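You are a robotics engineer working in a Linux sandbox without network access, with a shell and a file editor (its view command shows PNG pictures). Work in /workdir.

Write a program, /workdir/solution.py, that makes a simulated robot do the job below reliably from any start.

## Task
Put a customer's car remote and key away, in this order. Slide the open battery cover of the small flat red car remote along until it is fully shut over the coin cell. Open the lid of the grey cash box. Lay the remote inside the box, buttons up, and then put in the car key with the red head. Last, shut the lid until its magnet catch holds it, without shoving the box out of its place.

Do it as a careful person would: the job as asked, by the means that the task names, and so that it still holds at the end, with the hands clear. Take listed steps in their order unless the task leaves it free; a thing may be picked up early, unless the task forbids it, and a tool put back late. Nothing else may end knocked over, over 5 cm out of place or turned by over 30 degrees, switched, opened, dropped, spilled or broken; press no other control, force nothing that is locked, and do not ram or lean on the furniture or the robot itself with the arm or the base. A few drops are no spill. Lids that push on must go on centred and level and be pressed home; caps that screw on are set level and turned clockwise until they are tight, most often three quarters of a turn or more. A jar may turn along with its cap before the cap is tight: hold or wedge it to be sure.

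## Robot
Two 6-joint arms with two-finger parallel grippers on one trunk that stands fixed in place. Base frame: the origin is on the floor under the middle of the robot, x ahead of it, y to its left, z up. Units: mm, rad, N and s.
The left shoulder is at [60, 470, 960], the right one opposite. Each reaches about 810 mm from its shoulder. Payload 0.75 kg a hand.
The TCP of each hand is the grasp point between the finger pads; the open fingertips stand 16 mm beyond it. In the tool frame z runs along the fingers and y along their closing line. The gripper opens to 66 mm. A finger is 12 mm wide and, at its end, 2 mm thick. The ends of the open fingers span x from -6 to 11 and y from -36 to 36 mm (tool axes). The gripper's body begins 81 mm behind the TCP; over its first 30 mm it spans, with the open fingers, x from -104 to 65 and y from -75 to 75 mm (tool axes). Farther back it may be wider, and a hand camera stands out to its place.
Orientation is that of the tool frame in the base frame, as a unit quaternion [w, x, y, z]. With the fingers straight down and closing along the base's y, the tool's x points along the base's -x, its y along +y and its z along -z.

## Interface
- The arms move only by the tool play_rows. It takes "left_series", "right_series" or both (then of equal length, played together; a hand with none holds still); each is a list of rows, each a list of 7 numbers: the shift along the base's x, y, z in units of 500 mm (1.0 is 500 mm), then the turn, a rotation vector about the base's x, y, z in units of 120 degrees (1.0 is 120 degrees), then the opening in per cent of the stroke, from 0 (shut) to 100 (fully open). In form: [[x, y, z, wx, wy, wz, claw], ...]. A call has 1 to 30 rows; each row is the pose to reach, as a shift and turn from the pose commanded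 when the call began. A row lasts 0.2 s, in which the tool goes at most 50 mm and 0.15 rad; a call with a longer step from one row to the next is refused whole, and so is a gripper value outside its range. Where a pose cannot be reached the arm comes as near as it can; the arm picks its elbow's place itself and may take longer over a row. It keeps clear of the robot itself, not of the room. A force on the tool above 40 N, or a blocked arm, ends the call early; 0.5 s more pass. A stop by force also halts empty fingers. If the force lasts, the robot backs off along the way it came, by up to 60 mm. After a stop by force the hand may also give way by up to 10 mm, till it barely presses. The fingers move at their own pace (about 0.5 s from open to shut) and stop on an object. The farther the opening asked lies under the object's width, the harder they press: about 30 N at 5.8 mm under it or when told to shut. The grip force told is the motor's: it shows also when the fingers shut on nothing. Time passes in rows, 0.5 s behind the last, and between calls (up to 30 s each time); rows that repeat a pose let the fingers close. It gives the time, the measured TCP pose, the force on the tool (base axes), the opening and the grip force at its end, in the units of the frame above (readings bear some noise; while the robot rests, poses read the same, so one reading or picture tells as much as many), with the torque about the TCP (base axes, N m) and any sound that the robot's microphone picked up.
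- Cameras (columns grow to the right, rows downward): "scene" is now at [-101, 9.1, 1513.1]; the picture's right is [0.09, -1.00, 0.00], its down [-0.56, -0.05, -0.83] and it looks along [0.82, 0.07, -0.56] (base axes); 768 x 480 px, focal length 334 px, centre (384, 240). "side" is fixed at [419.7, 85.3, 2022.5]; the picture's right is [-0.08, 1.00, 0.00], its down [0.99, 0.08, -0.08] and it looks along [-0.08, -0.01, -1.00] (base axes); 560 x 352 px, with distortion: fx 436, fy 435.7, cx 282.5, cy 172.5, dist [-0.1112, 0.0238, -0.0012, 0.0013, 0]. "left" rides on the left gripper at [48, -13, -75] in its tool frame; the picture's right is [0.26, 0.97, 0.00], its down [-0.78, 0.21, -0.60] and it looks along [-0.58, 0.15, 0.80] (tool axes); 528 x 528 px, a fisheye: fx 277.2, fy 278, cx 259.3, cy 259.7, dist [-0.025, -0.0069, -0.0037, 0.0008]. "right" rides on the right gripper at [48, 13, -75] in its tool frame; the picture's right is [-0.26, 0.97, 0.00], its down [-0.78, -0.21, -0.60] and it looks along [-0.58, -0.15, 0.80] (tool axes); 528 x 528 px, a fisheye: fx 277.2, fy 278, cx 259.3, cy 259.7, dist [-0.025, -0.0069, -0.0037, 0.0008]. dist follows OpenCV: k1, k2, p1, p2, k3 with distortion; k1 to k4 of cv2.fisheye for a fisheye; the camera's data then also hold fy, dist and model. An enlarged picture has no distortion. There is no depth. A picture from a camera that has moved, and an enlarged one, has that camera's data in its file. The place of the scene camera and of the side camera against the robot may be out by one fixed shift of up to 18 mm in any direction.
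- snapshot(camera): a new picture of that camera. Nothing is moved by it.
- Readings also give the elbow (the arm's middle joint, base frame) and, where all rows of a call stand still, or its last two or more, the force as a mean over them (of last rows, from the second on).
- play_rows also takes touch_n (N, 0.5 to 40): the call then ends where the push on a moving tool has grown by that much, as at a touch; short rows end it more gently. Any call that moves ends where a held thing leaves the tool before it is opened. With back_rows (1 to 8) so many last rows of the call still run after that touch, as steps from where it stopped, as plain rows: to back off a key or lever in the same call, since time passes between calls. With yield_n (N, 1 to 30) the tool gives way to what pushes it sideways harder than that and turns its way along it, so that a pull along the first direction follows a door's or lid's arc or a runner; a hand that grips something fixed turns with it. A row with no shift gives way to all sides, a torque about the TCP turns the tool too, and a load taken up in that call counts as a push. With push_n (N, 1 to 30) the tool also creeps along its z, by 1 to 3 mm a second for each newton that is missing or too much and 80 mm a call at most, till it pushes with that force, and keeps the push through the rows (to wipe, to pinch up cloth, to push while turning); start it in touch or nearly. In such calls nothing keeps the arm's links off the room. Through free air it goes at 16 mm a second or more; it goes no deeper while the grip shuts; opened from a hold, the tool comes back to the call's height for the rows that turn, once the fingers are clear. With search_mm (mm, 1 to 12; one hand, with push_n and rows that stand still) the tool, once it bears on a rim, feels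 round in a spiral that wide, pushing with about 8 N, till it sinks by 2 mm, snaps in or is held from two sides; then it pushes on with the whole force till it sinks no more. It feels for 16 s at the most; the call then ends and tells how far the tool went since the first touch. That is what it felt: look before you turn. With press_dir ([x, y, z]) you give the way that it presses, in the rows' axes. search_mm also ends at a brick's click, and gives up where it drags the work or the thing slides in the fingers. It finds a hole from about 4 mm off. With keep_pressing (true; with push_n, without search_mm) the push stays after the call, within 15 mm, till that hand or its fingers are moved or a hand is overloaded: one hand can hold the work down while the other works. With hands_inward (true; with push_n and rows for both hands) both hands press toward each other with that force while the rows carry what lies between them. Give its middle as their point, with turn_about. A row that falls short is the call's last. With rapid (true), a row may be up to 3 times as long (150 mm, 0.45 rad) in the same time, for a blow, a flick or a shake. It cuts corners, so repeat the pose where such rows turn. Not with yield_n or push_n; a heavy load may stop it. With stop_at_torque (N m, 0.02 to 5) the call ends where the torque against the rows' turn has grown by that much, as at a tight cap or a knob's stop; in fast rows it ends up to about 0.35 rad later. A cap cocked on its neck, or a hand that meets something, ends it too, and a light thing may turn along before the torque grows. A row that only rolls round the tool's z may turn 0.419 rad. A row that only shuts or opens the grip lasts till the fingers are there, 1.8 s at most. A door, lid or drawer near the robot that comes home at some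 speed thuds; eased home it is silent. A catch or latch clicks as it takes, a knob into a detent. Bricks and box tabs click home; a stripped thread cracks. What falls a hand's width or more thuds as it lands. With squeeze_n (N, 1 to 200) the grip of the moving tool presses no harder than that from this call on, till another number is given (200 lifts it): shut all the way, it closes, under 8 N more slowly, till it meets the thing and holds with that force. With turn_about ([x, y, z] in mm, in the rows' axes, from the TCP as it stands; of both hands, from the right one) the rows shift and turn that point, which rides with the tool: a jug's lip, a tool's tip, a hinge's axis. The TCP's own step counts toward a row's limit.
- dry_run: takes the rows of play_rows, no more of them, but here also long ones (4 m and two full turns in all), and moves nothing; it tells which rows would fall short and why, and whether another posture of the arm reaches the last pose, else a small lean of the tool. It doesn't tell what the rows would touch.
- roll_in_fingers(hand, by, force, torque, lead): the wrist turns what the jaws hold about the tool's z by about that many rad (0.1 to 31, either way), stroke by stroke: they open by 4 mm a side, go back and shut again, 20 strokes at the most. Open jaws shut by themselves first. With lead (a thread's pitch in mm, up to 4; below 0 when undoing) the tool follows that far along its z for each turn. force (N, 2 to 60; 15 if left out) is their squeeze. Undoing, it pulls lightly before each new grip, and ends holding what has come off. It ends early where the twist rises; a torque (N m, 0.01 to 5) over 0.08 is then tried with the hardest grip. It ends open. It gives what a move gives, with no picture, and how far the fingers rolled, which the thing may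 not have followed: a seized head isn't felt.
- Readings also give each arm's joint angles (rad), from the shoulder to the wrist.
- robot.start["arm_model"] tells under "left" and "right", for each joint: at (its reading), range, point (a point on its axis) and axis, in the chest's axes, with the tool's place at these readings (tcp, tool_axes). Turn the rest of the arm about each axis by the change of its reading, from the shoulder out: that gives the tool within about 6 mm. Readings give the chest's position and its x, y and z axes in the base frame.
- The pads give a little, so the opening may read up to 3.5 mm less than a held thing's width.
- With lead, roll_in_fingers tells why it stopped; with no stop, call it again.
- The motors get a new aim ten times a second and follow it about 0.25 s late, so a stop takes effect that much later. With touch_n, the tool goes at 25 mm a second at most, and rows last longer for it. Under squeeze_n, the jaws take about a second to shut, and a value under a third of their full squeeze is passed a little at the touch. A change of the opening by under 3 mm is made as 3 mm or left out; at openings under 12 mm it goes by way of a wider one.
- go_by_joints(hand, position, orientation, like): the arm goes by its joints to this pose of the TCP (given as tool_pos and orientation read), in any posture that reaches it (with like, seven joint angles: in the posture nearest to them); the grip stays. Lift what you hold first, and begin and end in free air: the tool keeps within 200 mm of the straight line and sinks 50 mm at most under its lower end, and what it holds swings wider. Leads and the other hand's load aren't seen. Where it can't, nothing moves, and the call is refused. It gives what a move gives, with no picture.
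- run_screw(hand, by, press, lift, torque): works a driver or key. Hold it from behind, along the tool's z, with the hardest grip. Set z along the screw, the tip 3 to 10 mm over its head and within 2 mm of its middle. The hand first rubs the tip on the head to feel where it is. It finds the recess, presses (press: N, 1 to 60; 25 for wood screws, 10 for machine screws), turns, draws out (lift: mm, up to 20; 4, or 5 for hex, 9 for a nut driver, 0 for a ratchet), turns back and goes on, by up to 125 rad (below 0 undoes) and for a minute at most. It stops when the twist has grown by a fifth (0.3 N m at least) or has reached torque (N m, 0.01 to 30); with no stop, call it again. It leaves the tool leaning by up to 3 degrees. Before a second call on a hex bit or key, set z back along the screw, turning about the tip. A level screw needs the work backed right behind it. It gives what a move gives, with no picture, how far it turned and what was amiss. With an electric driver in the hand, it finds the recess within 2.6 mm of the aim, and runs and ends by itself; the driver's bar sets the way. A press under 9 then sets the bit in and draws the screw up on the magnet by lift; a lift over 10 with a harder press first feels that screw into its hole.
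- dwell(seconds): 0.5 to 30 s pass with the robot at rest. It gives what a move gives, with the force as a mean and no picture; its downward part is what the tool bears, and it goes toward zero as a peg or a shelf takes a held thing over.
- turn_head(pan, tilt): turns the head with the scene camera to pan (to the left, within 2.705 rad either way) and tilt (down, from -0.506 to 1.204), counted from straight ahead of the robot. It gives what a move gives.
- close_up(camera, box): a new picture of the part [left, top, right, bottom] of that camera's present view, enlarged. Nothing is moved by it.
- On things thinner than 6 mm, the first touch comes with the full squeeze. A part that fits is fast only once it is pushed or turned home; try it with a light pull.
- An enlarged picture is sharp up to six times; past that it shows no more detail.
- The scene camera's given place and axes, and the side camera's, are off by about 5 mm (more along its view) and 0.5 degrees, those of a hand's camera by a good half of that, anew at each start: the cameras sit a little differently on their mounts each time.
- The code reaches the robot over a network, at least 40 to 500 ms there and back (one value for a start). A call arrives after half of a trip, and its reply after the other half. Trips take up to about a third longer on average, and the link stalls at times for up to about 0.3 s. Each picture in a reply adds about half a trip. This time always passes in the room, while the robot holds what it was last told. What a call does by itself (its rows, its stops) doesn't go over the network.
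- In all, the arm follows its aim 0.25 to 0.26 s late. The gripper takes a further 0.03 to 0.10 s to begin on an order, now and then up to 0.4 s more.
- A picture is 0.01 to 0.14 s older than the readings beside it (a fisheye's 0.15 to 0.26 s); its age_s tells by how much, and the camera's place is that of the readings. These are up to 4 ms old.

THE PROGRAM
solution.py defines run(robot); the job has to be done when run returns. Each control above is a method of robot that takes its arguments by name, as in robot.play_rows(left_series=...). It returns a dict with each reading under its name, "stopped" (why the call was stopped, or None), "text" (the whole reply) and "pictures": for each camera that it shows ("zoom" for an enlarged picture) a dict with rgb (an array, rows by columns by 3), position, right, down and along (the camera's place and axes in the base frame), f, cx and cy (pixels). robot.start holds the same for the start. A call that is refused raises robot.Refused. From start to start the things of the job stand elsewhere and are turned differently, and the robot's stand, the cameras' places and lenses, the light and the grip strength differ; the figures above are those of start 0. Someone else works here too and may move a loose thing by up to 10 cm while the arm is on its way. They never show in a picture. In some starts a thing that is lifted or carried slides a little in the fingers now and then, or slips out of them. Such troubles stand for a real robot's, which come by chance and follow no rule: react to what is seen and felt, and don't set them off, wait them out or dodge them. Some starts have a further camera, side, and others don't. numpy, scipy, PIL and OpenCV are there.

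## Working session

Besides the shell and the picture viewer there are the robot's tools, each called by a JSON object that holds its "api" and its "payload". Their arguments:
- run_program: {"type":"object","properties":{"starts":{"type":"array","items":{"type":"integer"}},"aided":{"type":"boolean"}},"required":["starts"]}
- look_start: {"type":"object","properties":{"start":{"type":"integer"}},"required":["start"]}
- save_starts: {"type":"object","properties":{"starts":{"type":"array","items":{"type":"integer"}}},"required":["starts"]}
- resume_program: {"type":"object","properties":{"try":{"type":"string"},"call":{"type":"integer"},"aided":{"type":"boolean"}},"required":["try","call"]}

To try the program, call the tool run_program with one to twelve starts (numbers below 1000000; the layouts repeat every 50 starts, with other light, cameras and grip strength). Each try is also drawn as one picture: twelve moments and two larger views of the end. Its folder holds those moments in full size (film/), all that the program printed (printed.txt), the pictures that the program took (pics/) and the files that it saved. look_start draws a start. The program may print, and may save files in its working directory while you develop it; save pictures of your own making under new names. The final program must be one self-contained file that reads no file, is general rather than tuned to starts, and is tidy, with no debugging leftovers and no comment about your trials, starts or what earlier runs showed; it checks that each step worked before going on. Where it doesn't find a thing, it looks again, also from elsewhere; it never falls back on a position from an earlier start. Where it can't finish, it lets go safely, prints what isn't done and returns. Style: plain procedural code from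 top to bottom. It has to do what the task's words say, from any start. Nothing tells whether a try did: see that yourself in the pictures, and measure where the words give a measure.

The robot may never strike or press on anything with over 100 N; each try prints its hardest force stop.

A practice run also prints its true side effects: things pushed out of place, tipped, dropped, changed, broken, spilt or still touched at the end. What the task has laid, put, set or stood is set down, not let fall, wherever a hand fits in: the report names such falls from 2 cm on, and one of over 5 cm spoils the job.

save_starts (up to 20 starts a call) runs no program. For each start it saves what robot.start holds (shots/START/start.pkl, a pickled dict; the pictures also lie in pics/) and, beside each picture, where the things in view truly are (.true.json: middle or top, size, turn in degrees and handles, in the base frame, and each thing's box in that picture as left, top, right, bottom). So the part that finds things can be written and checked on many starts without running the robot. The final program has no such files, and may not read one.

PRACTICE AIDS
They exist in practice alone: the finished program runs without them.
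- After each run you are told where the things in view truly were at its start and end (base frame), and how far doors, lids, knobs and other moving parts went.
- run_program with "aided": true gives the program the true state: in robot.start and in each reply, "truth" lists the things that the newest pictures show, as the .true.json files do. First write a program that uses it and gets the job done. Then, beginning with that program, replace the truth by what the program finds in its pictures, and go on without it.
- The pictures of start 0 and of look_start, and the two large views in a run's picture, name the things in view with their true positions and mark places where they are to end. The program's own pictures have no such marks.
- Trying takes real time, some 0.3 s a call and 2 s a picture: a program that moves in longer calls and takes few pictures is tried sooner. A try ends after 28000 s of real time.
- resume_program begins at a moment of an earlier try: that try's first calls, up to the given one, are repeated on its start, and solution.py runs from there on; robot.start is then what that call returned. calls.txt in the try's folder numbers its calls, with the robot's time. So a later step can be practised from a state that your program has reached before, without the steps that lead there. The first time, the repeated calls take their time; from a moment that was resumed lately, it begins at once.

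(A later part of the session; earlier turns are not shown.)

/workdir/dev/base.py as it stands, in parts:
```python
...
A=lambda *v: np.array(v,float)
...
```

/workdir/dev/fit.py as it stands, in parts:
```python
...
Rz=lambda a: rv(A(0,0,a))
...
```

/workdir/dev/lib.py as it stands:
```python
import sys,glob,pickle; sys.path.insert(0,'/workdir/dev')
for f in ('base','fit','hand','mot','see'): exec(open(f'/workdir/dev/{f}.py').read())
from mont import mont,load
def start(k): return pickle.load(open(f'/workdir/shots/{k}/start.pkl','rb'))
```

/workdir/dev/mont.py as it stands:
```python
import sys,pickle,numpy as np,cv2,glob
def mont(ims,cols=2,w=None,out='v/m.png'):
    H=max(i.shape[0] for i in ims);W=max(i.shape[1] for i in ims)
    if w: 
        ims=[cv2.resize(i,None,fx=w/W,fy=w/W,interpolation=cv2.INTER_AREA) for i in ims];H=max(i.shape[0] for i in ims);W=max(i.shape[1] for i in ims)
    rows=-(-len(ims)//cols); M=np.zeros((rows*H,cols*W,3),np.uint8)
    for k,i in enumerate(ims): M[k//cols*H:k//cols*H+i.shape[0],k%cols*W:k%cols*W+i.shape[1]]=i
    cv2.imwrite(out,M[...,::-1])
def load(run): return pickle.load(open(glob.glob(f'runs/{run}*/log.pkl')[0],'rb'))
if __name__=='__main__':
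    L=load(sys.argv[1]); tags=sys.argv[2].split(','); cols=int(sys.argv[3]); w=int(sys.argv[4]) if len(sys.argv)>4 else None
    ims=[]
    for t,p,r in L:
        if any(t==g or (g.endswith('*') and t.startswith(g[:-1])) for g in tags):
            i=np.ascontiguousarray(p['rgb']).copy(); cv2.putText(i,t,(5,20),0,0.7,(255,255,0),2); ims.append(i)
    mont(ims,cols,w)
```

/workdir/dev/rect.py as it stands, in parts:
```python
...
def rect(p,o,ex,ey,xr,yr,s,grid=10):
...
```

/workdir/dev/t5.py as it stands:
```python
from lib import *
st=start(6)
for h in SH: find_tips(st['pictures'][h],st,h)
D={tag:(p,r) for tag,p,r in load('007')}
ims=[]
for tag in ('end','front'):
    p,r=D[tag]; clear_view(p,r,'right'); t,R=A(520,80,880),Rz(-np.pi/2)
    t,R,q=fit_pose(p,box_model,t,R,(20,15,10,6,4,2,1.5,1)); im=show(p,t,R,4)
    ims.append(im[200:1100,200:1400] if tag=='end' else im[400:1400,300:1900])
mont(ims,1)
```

View /workdir/v/m.png

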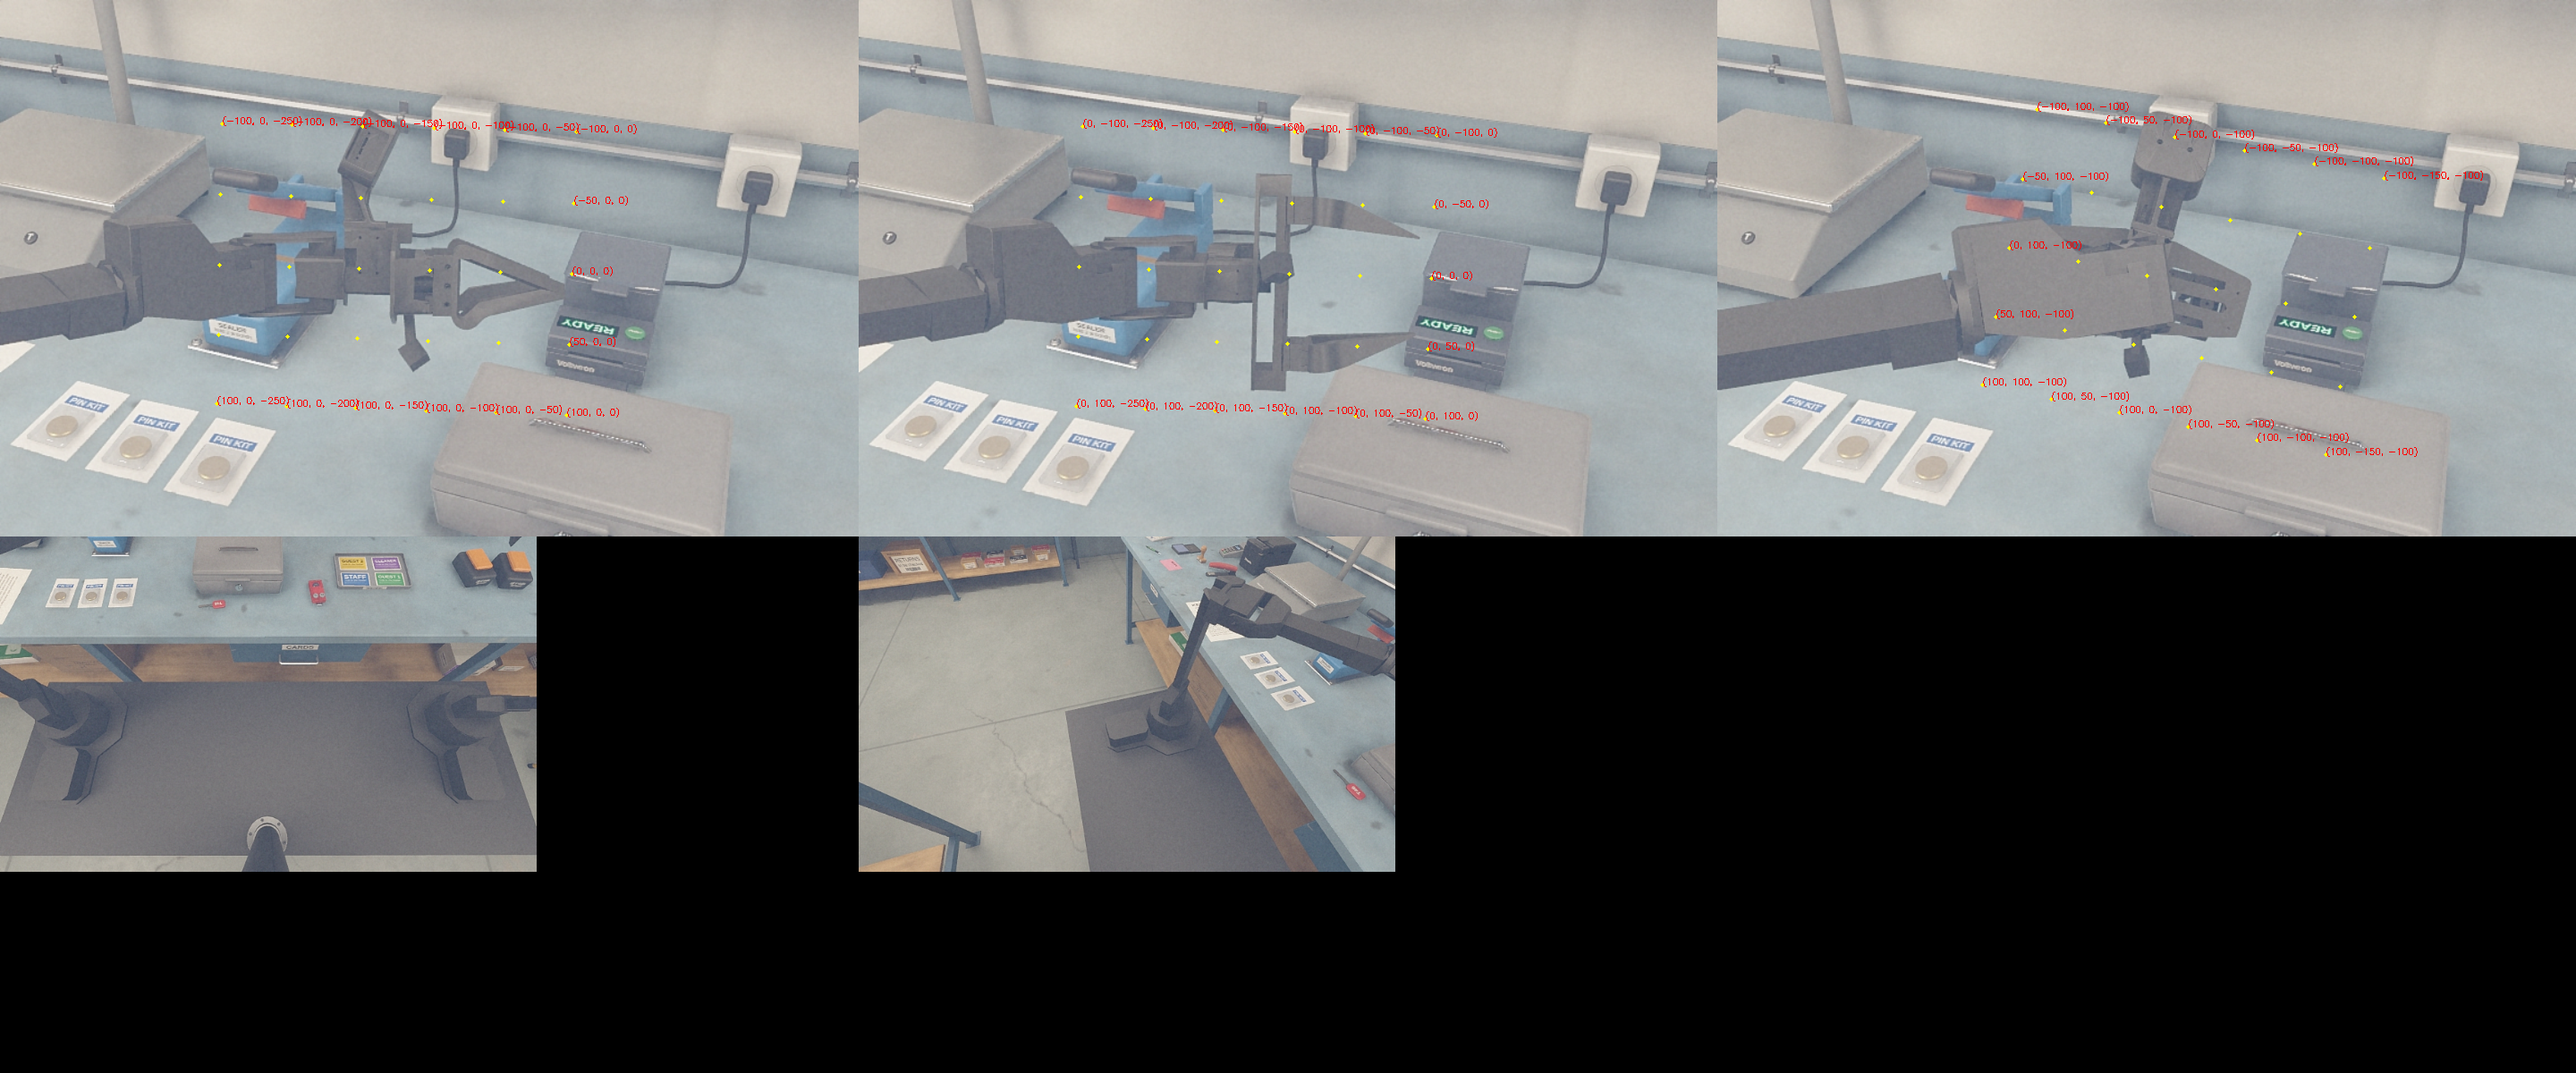

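```bash
cd /workdir; ls runs; cat dev/e4.py; echo ----; cat dev/e5.py; echo; tail -22 runs/011*/printed.txt | cut -c1-220; python3 - <<'E'
import pickle
L=pickle.load(open('runs/024_start6/log.pkl','rb'))
r=L[-1][2]; print(r.keys()); print(r['text'][-900:])
for t,p,r in L[-8:]: print([l for l in r['text'].split('\n') if not l.startswith(('left','right','chest','head','clock'))])
print({k:(v if k!='rgb' else 0) for k,v in L[0][1].items() if k not in('red','grey','warm','clear')})
E
head -c 600 runs/024*/calls.txt; ls runs/024*/ runs/024*/pics | head -30
```

```text
002_start1
005_start2
005_start6
006_start6
007_start6
008_start6
009_start4
009_start6
010_start4
011_start6
012_start10
013_start10
014_start22
014_start26
014_start4
015_start6
016_start6
017_start6
018_start6
019_start4
020_start6
021_start6
022_start6
023_start6
024_start6
025_start6
def sync(h): S['cmd'][h][0]=pose(S['r'],h)[0]
def run(robot):
    init(robot); T=truth(); h='right'
    find_tips(robot.start['pictures'][h],robot.start,h)
    t=T['red car remote']; P=A(*t['centre'][:2],880,np.radians(t['yaw']),0,0,0); ey=Rz(P[3])[:,1]; ex=Rz(P[3])[:,0]
    if ey[1]<0: R=frame((0,0,-1),-ey); sg=-1
    else: R=frame((0,0,-1),ey); sg=1
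    tip_go(h,P[:3]+A(0,0,140),R); tip_go(h,P[:3]+A(0,0,60),hold=3,speed=20)
    P=see_remote(h,P,'a')
    def down(t,zs,c=None):
        for z in zs:
            go(h,S['cmd'][h][0]+t+A(0,0,z)-tip(h),c=c,hold=2,speed=8); print('down',z,tip(h)-t-A(0,0,z))
    down(P[:3],(38,20),0); P=see_remote(h,P,'b',(3,2,1,1))
    go(h,hold=4,push_n=5); sync(h); P=see_remote(h,P,'c',(3,2,1,1))
    go(h,S['cmd'][h][0]+ey*21,speed=2,push_n=5); brief(h,'slide'); sync(h)
    P=see_remote(h,P,'d',(8,4,2,1,1)); tr('red car remote','red car remote battery cover')
    if S['r']['clock'] and T['red car remote']['centre'][0]==446 or abs(T['red car remote']['centre'][0]-446)<8:
      for f in (12,20,28):
        go(h,hold=6,push_n=f,keep_pressing=True); brief(h,'press'); sync(h)
        go(h,S['cmd'][h][0]+ey*7,speed=1,push_n=f); brief(h,'slide'); sync(h); print([l for l in S['r']['text'].split('\n') if 'sound' in l or 'click' in l])
        P=see_remote(h,P,'d%d'%f,(8,4,2,1,1)); tr('red car remote','red car remote battery cover')
    else:
        go(h,S['cmd'][h][0]+A(0,0,70),speed=15); 
        R=rv(-ex*np.radians(9))@R
        tip_go(h,P[:3]+ey*22+A(0,0,50),R,c=75,hold=3); P=see_remote(h,P,'p0')
        down(P[:3]+ey*22,(30,17)); P=see_remote(h,P,'p1',(3,2,1,1))
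        go(h,hold=4,push_n=3); sync(h); P=see_remote(h,P,'p2',(3,2,1,1)); brief(h)
        for c in (60,50,42,35):
            go(h,c=c,hold=2); brief(h); print(S['r'][h+'_grip_force'],[l for l in S['r']['text'].split('\n') if 'sound' in l or 'click' in l]); P=see_remote(h,P,'p%d'%c,(6,3,2,1,1)); tr('red car remote','red car remote battery cover')
        go(h,c=75,hold=2)
    go(h,S['cmd'][h][0]+A(0,0,60),speed=10); go(h,c=100,hold=3); brief(h,'up')
    P=see_remote(h,P,'e');tr('red car remote','red car remote battery cover')
    zoom(h,P[:3],50,'ez')
    dump()
----
def run(robot):
    init(robot); h='right'
    R=frame((0,0,-1),(0,1,0))
    go(h,A(400,-200,1050),R,hold=3); jerr(h,'start'); print(joints(h),ik(h,*pose(S['r'],h)))
    def st(d,sp,waits=0):
        go(h,S['cmd'][h][0]+d,speed=sp); jerr(h,f'{d} v{sp}')
        for i in range(waits): go(h,hold=4); jerr(h,'  wait')
    st((0,0,-60),20,2); st((0,0,-20),5,1); st((0,0,-20),20,1)
    st((0,0,50),15,4); st((0,0,-20),8,2); st((0,0,-20),8,1); st((0,0,-10),2,1)
    st((0,0,50),5,2); st((0,0,-50),5,1)
    st((30,0,0),5,1); st((-30,0,0),5,1); st((0,30,0),5,1); st((0,-30,0),5,1)
    st((0,0,100),30,1)

p60 remote [ 450.22 -152.67  880.43] [-84.05  -1.02  -0.99   0.56] 0.72 tip in remote [ 0.94 20.11 12.34]
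   true red car remote battery cover [469.0, -144.0, 894.0] 4.0 None
35.6 5.6 []
p52 remote [ 445.76 -152.74  880.18] [-84.06  -0.71  -0.96   0.67] 0.71 tip in remote [ 0.97 24.31 13.08]
   true red car remote battery cover [464.0, -144.0, 894.0] 4.0 None
33.6 11.0 []
p46 remote [ 444.28 -152.4   879.98] [-84.06  -0.47  -0.79   0.59] 0.7 tip in remote [ 0.69 25.07 13.29]
   true red car remote battery cover [464.0, -144.0, 894.0] 3.1 None
STOP stopped in row 1 (right hand): the force on the tool passed its limit at 40 N (the readings are from after the stop); the commanded pose is now the measured one
26.4 0.1 []
p40 remote [ 437.07 -149.38  877.81] [-84.05   7.43   6.66  -0.87] 0.38 tip in remote [ 3.19 32.1  19.75]
   true red car remote battery cover [479.0, -140.0, 894.0] -0.0 None
up       28.1 e [ 4.2  2.3 10.9] [ 1.  -1.4 -0.4] F [-22 -17  -6] w 66.0 0.0 
e remote [ 457.92 -149.34  880.04] [-84.06  -0.64  -1.77   0.97] 0.9 tip in remote [-0.87 15.58 79.23]
[[  2.53  28.24 -28.6   -5.55  17.83  -3.49]
 [  3.78  19.53  12.51   5.27   8.75   6.26]]
         29.5 e [ -1.4   1.3 -83.1] [ 1.  -0.6 -0.3] F [-7 -5 -1] w 66.0 0.0 
         33.9 e [  3.8  -6.9 -31.1] [-1.8  1.6 -0.4] F [-21 -20 -13] w 66.0 0.1 
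         35.9 e [23.5 -4.6  5.5] [ 2.9  1.6 -6. ] F [-10 -19  -8] w 66.0 0.0 
         37.8 e [-14.6   1.7  37.8] [ 2.7 -5.8  4.6] F [4 4 7] w 66.0 0.0 
         39.9 e [82.3 65.  49.9] [  6.2  -4.6 -12.5] F [13 24  1] w 66.0 0.1 
         42.1 e [-34.8 -28.5  -5. ] [1.1 1.6 4.2] F [16 26 12] w 66.0 0.1 
dict_keys(['stopped', 'text', 'clock', 'left_tool_pos', 'left_orientation', 'left_contact_force', 'left_mean force', 'left_wrist_torque', 'left_width', 'left_grip_force', 'left_joint angles', 'left_elbow', 'right_tool_pos', 'right_orientation', 'right_contact_force', 'right_mean force', 'right_wrist_torque', 'right_width', 'right_grip_force', 'right_joint angles', 'right_elbow', "right joints allow a turn about the tool's z of", 'chest position', 'chest axes', 'head pan, tilt', 'heard', 'truth'])
lock: 61.1
left_tool_pos: [465.8, 214.9, 923.3]
left_orientation: [0.062, 0.72, -0.689, 0.052]
left_contact_force: [-0.1, 0.8, 3.4]
left_mean force: [0.8, 0.41, 3.9]
left_wrist_torque: [-0.07, -0.21, 0.05]
left_width: 13.0
left_grip_force: 0.1
left_joint angles: [0.501, 0.424, 0.0, 1.445, 0.157, 1.206, 2.065]
left_elbow: [216.1, 384.8, 1209.0]
right_tool_pos: [443.6, 69.4, 1013.5]
right_orientation: [-0.511, 0.601, -0.463, 0.404]
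right_contact_force: [8.8, 19.4, -3.3]
right_mean force: [8.78, 19.69, -3.68]
right_wrist_torque: [0.0, 0.1, 0.12]
right_width: 59.0
right_grip_force: 0.1
right_joint angles: [1.199, 0.731, 0.0, 1.178, -1.63, 0.941, 0.295]
right_elbow: [149.0, -242.2, 1143.2]
right joints allow a turn about the tool's z of: [2.618, -3.316]
chest position: [0.1, 0.2, 960.0]
chest axes: [[1.0, 0.0, 0.0], [0.0, 1.0, 0.0], [0.0, 0.0, 1.0]]
head pan, tilt: [0.101, 0.799]
heard: click
[]
[]
[]
[]
[]
[]
[]
['heard: click']
{'position': array([ 481.9,  216.7, 1105.9]), 'right': array([-0.9668, -0.2457,  0.0696]), 'down': array([-0.1922,  0.8797,  0.435 ]), 'along': array([-0.1681,  0.4072, -0.8977]), 'f': 277.2, 'cx': 259.3, 'cy': 259.7, 'fy': 278.0, 'dist': array([-0.025 , -0.0069, -0.0037,  0.0008]), 'model': 'fisheye', 'age_s': 0.232, 'rgb': 0}
1 1.2 s turn_head
2 3.4 s go_by_joints
3 3.5 s snapshot
4 5.3 s play_rows
5 5.4 s snapshot
6 7.0 s play_rows
7 9.6 s play_rows
8 10.7 s play_rows
9 10.8 s snapshot
10 13.3 s go_by_joints
11 13.4 s snapshot
12 15.3 s play_rows
13 15.4 s snapshot
14 15.5 s snapshot
15 17.9 s play_rows
16 18.0 s snapshot
17 18.1 s snapshot
18 19.7 s play_rows
19 19.8 s snapshot
20 21.8 s play_rows
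21 21.8 s snapshot
22 23.8 s play_rows
23 23.9 s snapshot
24 25.9 s play_rows
25 26.0 s snapshot
26 28.2 s play_rows
27 28.2 s snapshot
28 30.6 s play_rows
29 30.7 s snapshot
30 33.3 s play_rows
31 33.4 s snapshot
32 36runs/024_start6/:
calls.txt
film
film.png
log.pkl
pics
printed.txt
solution.py

runs/024_start6/pics:
000_left.json
000_left.png
000_right.json
000_right.png
000_scene.json
000_scene.png
000_side.json
000_side.png
003_left.json
003_left.png
006_left.json
006_left.png
011_scene.json
011_scene.png
013_right.json
013_right.png
015_right.json
015_right.png
016_scene.json
016_scene.png
```

```bash
cd /workdir; tail -n 40 runs/011*/solution.py | cut -c1-260 | sed -n '/^def run/,$p'; head -40 runs/011*/printed.txt | cut -c1-200; sed -n 8,40p dev/t5.py dev/rect.py | head -30
```

```text
def run(robot):
    init(robot); lag_init(); T=truth(); h='right'
    for g in SH: find_tips(robot.start['pictures'][g],robot.start,g)
    t=T['red car remote']; P=A(*t['centre'][:2],880,np.radians(t['yaw']),0,0,0); ey=Rz(P[3])[:,1]; ex=Rz(P[3])[:,0]
    R=frame((0,0,-1),-ey if ey[1]<0 else ey)
    mv(h,P[:3]+A(0,0,140),R); mv(h,P[:3]+A(0,0,60))
    P=see_remote(h,P,'a'); ey=Rz(P[3])[:,1]; ex=Rz(P[3])[:,0]
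    mv(h,P[:3]+A(0,0,35),c=0,speed=8); P=see_remote(h,P,'b',(3,2,1,1))
    mv(h,P[:3]+A(0,0,20),speed=5); mv(h,P[:3]+A(0,0,15),press=A(0,0,-5),speed=3,tag='press'); P=see_remote(h,P,'c',(3,2,1,1))
    mv(h,P[:3]+A(0,0,15)+ey*22,press=A(0,0,-5),speed=3,tag='slide'); P=see_remote(h,P,'d',(8,4,2,1,1)); tr('red car remote','red car remote battery cover')
    mv(h,tip(h)+A(0,0,30),speed=10,tag='up')
    R=rv(P[4:7]).T@rv(-ex*np.radians(7))@R
    mv(h,P[:3]+ey*22+A(0,0,40),R,c=75); P=see_remote(h,P,'p0')
    mv(h,P[:3]+ey*22+A(0,0,20),speed=8); P=see_remote(h,P,'p1',(3,2,1,1))
    mv(h,P[:3]+ey*22+A(0,0,10),speed=3,press=A(0,0,-3)); P=see_remote(h,P,'p2',(3,2,1,1))
    for c in (60,52,46,40):
        go(h,c=c,hold=2); print(S['r'][h+'_width'],S['r'][h+'_grip_force'],[l for l in S['r']['text'].split('\n') if 'sound' in l or 'click' in l]); P=see_remote(h,P,'p%d'%c,(6,3,2,1,1)); tr('red car remote battery cover')
    go(h,c=75,hold=2)
    mv(h,tip(h)+A(0,0,50),speed=10,c=100,tag='up')
    P=see_remote(h,P,'e'); zoom(h,P[:3],50,'ez'); print(S['lag'][h]['x'].T*1000)
    mv(h,tip(h)+A(0,0,150))
    l=T['cash box lid']; B=A(*l['centre']); 
    for k,(d,z) in enumerate([((-40,-120,150),(0.3,0.4,-1)),((-130,-30,120),(0.6,0.4,-1)),((-20,-30,60),(0.3,0.6,-1)),((-140,-60,20),(0.6,0.6,-0.7))]):
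        mv(h,B+d,frame(z,(0,1,0))); snap(h,'box%d'%k)
    mv(h,tip(h)+A(0,0,150))
    dump()
tips left [ 1.44  1.11 21.42] 0.9523809523809523
tips right [-0.43  1.55 15.05] 0.9642857142857143
          4.2 e [ 1.2 -0.4 -0.5] [-1.   0.1  0.3] F [-19 -17 -10] w 66.0 0.1 
          5.9 e [-0.2 -2.3 -9.6] [-0.8  0.5 -0.8] F [5 5 3] w 66.0 0.0 
a remote [ 446.71 -154.67  880.22] [-84.01  -2.13  -1.43   0.85] 0.9 tip in remote [-5.45 -0.3  50.21]
          7.4 e [-0.7 -1.1 -2.1] [-0.4  0.2 -0.3] F [18 15  1] w 0.0 18.5 
b remote [ 446.37 -153.8   880.27] [-84.02  -1.57  -1.04   0.74] 0.79 tip in remote [ 1.94 -0.54 32.88]
          8.9 e [-0.1  2.3  5.6] [ 0.2 -0.3  0.2] F [2 1 7] w 0.0 18.5 
press    10.5 e [ 1.6 -0.4  1. ] [ 0.3 -0.3  0.2] F [ 3  3 14] w 0.0 17.9 
c remote [ 446.48 -153.09  880.62] [-84.02  -0.78  -0.78   0.67] 0.69 tip in remote [ 1.23  1.37 15.63]
slide    12.8 e [-0.5 -0.7  0.7] [-0.1 -0.5  0.1] F [-17 -12   5] w 0.0 17.9 
d remote [ 448.47 -152.17  882.46] [-84.02  -0.12   1.19   0.17] 0.72 tip in remote [ 1.35 19.31 13.9 ]
   true red car remote [448.0, -146.0, 886.0] None -84.0
   true red car remote battery cover [467.0, -144.0, 894.0] 3.5 None
up       14.3 e [-0.1 -1.9 -4.3] [-0.3 -0.   0. ] F [ 1  1 -8] w 0.0 18.6 
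         15.5 e [ 0.9 -0.1  4.4] [ 0.3 -0.6  0.2] F [-20 -15  -5] w 49.0 0.0 
p0 remote [ 449.64 -154.24  879.73] [-84.03  -1.44  -2.25   1.  ] 0.81 tip in remote [-2.03 21.91 47.14]
         17.2 e [ 0.6 -0.5 -3.4] [-0.3  0.3 -0.1] F [3 4 7] w 49.0 0.0 
p1 remote [ 447.86 -153.84  879.53] [-84.04  -0.59  -1.2    0.6 ] 0.69 tip in remote [ 1.09 24.25 16.84]
         18.7 e [ 1.1 -0.6  2.9] [-0.  -0.1 -0.1] F [21 13  8] w 48.8 0.1 
p2 remote [ 448.13 -153.52  880.4 ] [-84.05  -1.29  -0.81   0.47] 0.71 tip in remote [ 0.98 22.69 12.07]
43.4 8.5 []
p60 remote [ 450.22 -152.67  880.43] [-84.05  -1.02  -0.99   0.56] 0.72 tip in remote [ 0.94 20.11 12.34]
   true red car remote battery cover [469.0, -144.0, 894.0] 4.0 None
35.6 5.6 []
p52 remote [ 445.76 -152.74  880.18] [-84.06  -0.71  -0.96   0.67] 0.71 tip in remote [ 0.97 24.31 13.08]
   true red car remote battery cover [464.0, -144.0, 894.0] 4.0 None
33.6 11.0 []
p46 remote [ 444.28 -152.4   879.98] [-84.06  -0.47  -0.79   0.59] 0.7 tip in remote [ 0.69 25.07 13.29]
   true red car remote battery cover [464.0, -144.0, 894.0] 3.1 None
STOP stopped in row 1 (right hand): the force on the tool passed its limit at 40 N (the readings are from after the stop); the commanded pose is now the measured one
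26.4 0.1 []
p40 remote [ 437.07 -149.38  877.81] [-84.05   7.43   6.66  -0.87] 0.38 tip in remote [ 3.19 32.1  19.75]
   true red car remote battery cover [479.0, -140.0, 894.0] -0.0 None
up       28.1 e [ 4.2  2.3 10.9] [ 1.  -1.4 -0.4] F [-22 -17  -6] w 66.0 0.0 
e remote [ 457.92 -149.34  880.04] [-84.06  -0.64  -1.77   0.97] 0.9 tip in remote [-0.87 15.58 79.23]
[[  2.53  28.24 -28.6   -5.55  17.83  -3.49]
 [  3.78  19.53  12.51   5.27   8.75   6.26]]
         29.5 e [ -1.4   1.3 -83.1] [ 1.  -0.6 -0.3] F [-7 -5 -1] w 66.0 0.0 
         33.9 e [  3.8  -6.9 -31.1] [-1.8  1.6 -0.4] F [-21 -20 -13] w 66.0 0.1 
    t,R,q=fit_pose(p,box_model,t,R,(20,15,10,6,4,2,1.5,1)); im=show(p,t,R,4)
    ims.append(im[200:1100,200:1400] if tag=='end' else im[400:1400,300:1900])
mont(ims,1)
import sys; sys.path.insert(0,'dev')
from base import *
from mont import *
def rect(p,o,ex,ey,xr,yr,s,grid=10):
    xs=np.arange(xr[0],xr[1],1/s); ys=np.arange(yr[1],yr[0],-1/s)
    X=o+xs[None,:,None]*ex+ys[:,None,None]*ey
    u=project(p,X).astype(np.float32)-0.5
    im=cv2.remap(p['rgb'],u[...,0],u[...,1],cv2.INTER_CUBIC)
    if grid:
        for x in range(int(np.ceil(xr[0]/grid))*grid,int(xr[1]),grid):
            for y in range(int(np.ceil(yr[0]/grid))*grid,int(yr[1]),grid):
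                cv2.drawMarker(im,(int((x-xr[0])*s),int((yr[1]-y)*s)),(255,255,0) if x and y else (0,255,0),cv2.MARKER_CROSS,5)
    return im
if __name__=='__main__':
    L={t:(p,r) for t,p,r in load('007')}
    R=rv(A(0,0,np.radians(-84)))
    a=rect(L['s_rem'][0],A(446,-147,893),R[:,0],R[:,1],(-35,35),(-55,55),7)
    b=rect(L['s_box'][0],A(520,80,958),A(0,-1,0),A(1,0,0),(-150,150),(-130,110),3,20)
    cv2.imwrite('v/m.png',np.hstack([a,np.vstack([b,np.zeros((a.shape[0]-b.shape[0],b.shape[1],3),np.uint8)])])[...,::-1])
    print({k:v for k,v in L['lowz'][0].items() if k!='rgb'}); print({k:v for k,v in L['low'][0].items() if k!='rgb'})
```

```bash
cd /workdir; python3 - <<'E'
exec(open('dev/lib.py').read())
for r in ('005_start2','005_start6','007','011','012','013','014_start22'):
    try: print(r,[t for t,p,_ in load(r)][:40])
    except Exception as e: print(r,e)
L={t:p for t,p,r in load('011')}; M={t:p for t,p,r in load('007')}
ims=[L['a']['rgb'],L['p1']['rgb'],L['ez']['rgb'],M['s_rem']['rgb']]+[M[k]['rgb'] for k in M if 'key' in k][:1]+[M['s_box']['rgb']]
mont([cv2.resize(i,(500,500)) for i in ims],3)
E
```

```text
005_start2 list index out of range
005_start6 list index out of range
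007 ['scene', 's_rem', 's_box', 's_bar', 'low', 'lowz', 'front', 'frontz', 'end', 'endz', 'barz', 'm0', 'm1', 'm2', 'm3', 'm4', 'm5', 'm6', 'm7', 'm8', 'm9', 'm10', 'm11', 'm12', 'm13', 'm14', 'm15', 'm16', 'm17', 'm18', 'm19']
011 ['a', 'b', 'c', 'd', 'p0', 'p1', 'p2', 'p60', 'p52', 'p46', 'p40', 'e', 'ez', 'box0', 'box1', 'box2', 'box3']
012 ['box0', 'box1', 'grip', 'arc10', 'arc25', 'arc40', 'let']
013 ['box0', 'box1', 'grip', 'pull4', 'pull8', 'pull12', 'pull16', 'let']
014_start22 list index out of range
```

View /workdir/v/m.png

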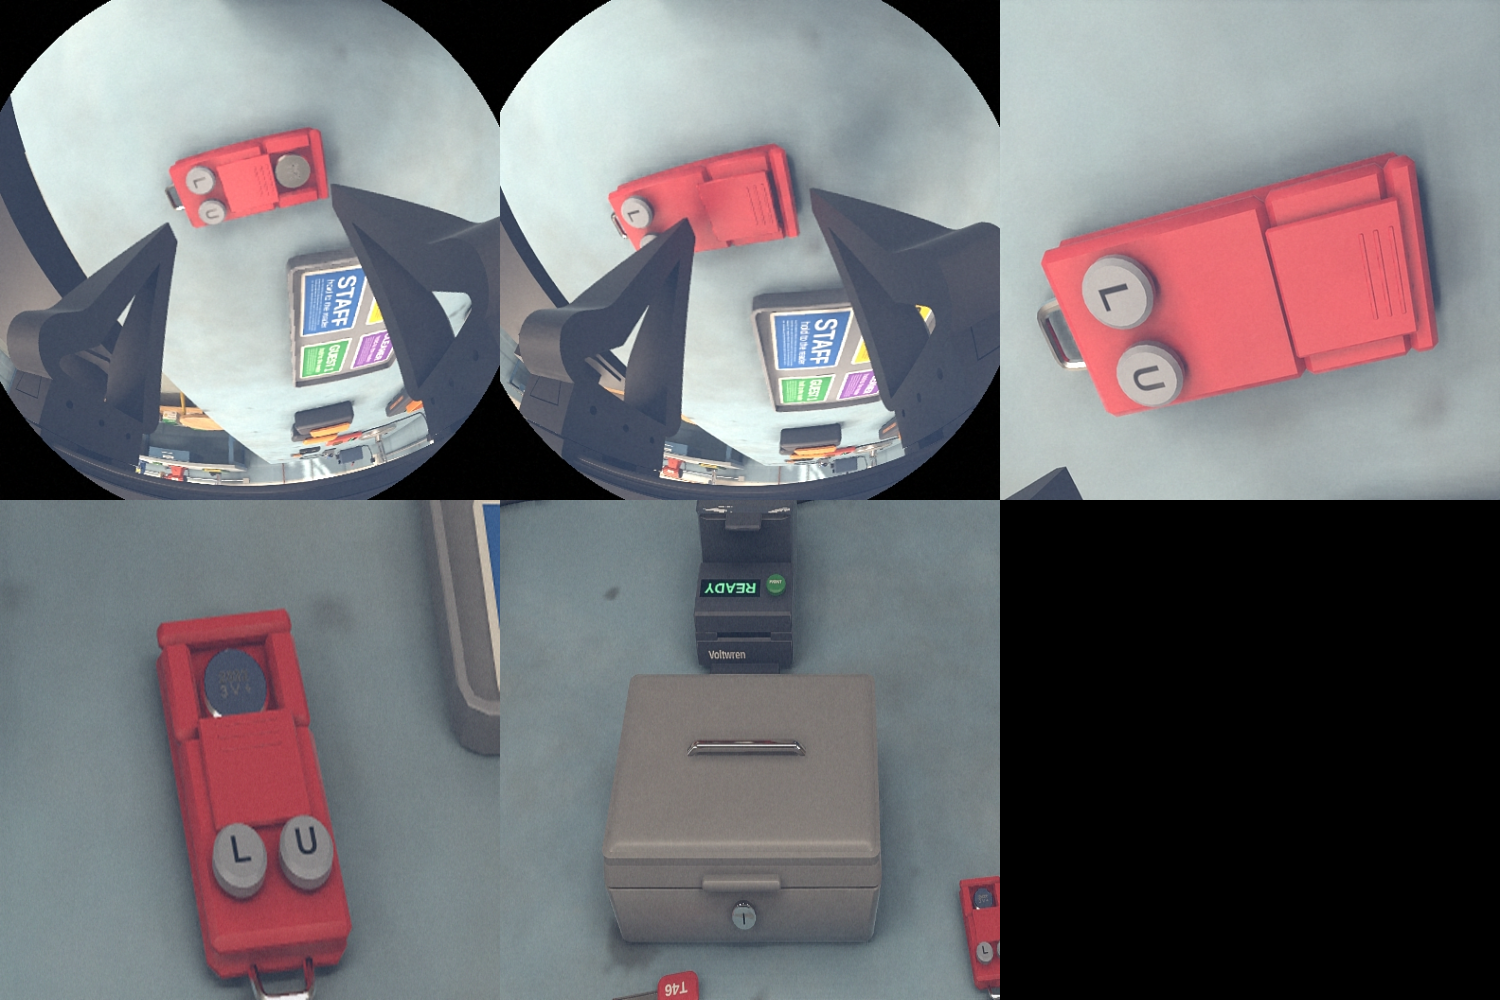

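```bash
cd /workdir; cat > dev/truth.py <<'E'
import json,glob,numpy as np
def true_of(i):
    T={}
    for f in glob.glob(f'/workdir/shots/{i}/pics/*.true.json'):
        for t in json.load(open(f))['things']: T.setdefault(t['name'],{}).update(t)
    l=T['cash box lid']; H=np.array(l['pivot']); ex=-np.array(l['axis']); ey=H-np.array(l['handles'][0]); ey[2]=0; ey/=np.linalg.norm(ey); B=H-86.5*ey
    out={'box':(B[0],B[1],np.degrees(np.arctan2(-ey[0],ey[1])))}
    for k,n in (('remote','red car remote'),('key','car key')): out[k]=(*T[n]['centre'][:2],T[n]['yaw'])
    return out,T
E
python3 - <<'E'
exec(open('dev/lib.py').read())
from truth import true_of
from rect import rect
ims=[]
for i in range(0,50,1):
    t,T=true_of(i); s=start(i); k=t['key']; R=Rz(np.radians(k[2]))
    if i<30: ims.append(rect(s['pictures']['scene'],A(k[0],k[1],886),R[:,0],R[:,1],(-62,62),(-30,30),2,0))
L=load('024'); p=L[0][1]; R=Rz(np.radians(99))
ims2=[rect(L[i][1],A(399-6,161+2,878),R[:,0],R[:,1],(-62,62),(-30,30),6,10) for i in (0,)]
L=load('023'); ims2+=[rect(L[1][1],A(399,161,884),R[:,0],R[:,1],(-62,62),(-30,30),6,10)]
a=np.vstack([np.hstack(ims[j*6:j*6+6]) for j in range(5)]); cv2.imwrite('v/m.png',np.vstack([a,np.hstack(ims2)])[...,::-1])
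import collections
C=collections.defaultdict(list)
for i in range(50):
    t,T=true_of(i)
    for n,v in T.items():
        if 'size' in v and 'centre' in v: C[n].append((*v['centre'],*v['size']))
for n,v in C.items(): v=np.array(v); print(n,len(v),v.min(0),v.max(0)[:3])
E
```

```text
red car remote 50 [ 321. -252.  886.   40.   80.   13.] [501. -13. 886.]
car key 50 [311.  83. 883.  78.  26.   7.] [648. 454. 883.]
blister pack 47 [450. 229. 884.  70. 110.   9.] [501. 659. 884.]
battery pack 42 [ 510. -730.  906.   74.  110.   52.] [ 570. -670.  906.]
access card 49 [ 497. -422.  883.   85.   54.    1.] [ 613. -218.  883.]
card tray 46 [ 530. -420.  886.  220.  140.   12.] [ 580. -270.  886.]
coin cell 32 [ 316. -263.  890.   19.   19.    3.] [487. -38. 890.]
cash box 13 [ 415. -120.  906.  250.  168.   53.] [520. 168. 906.]
```

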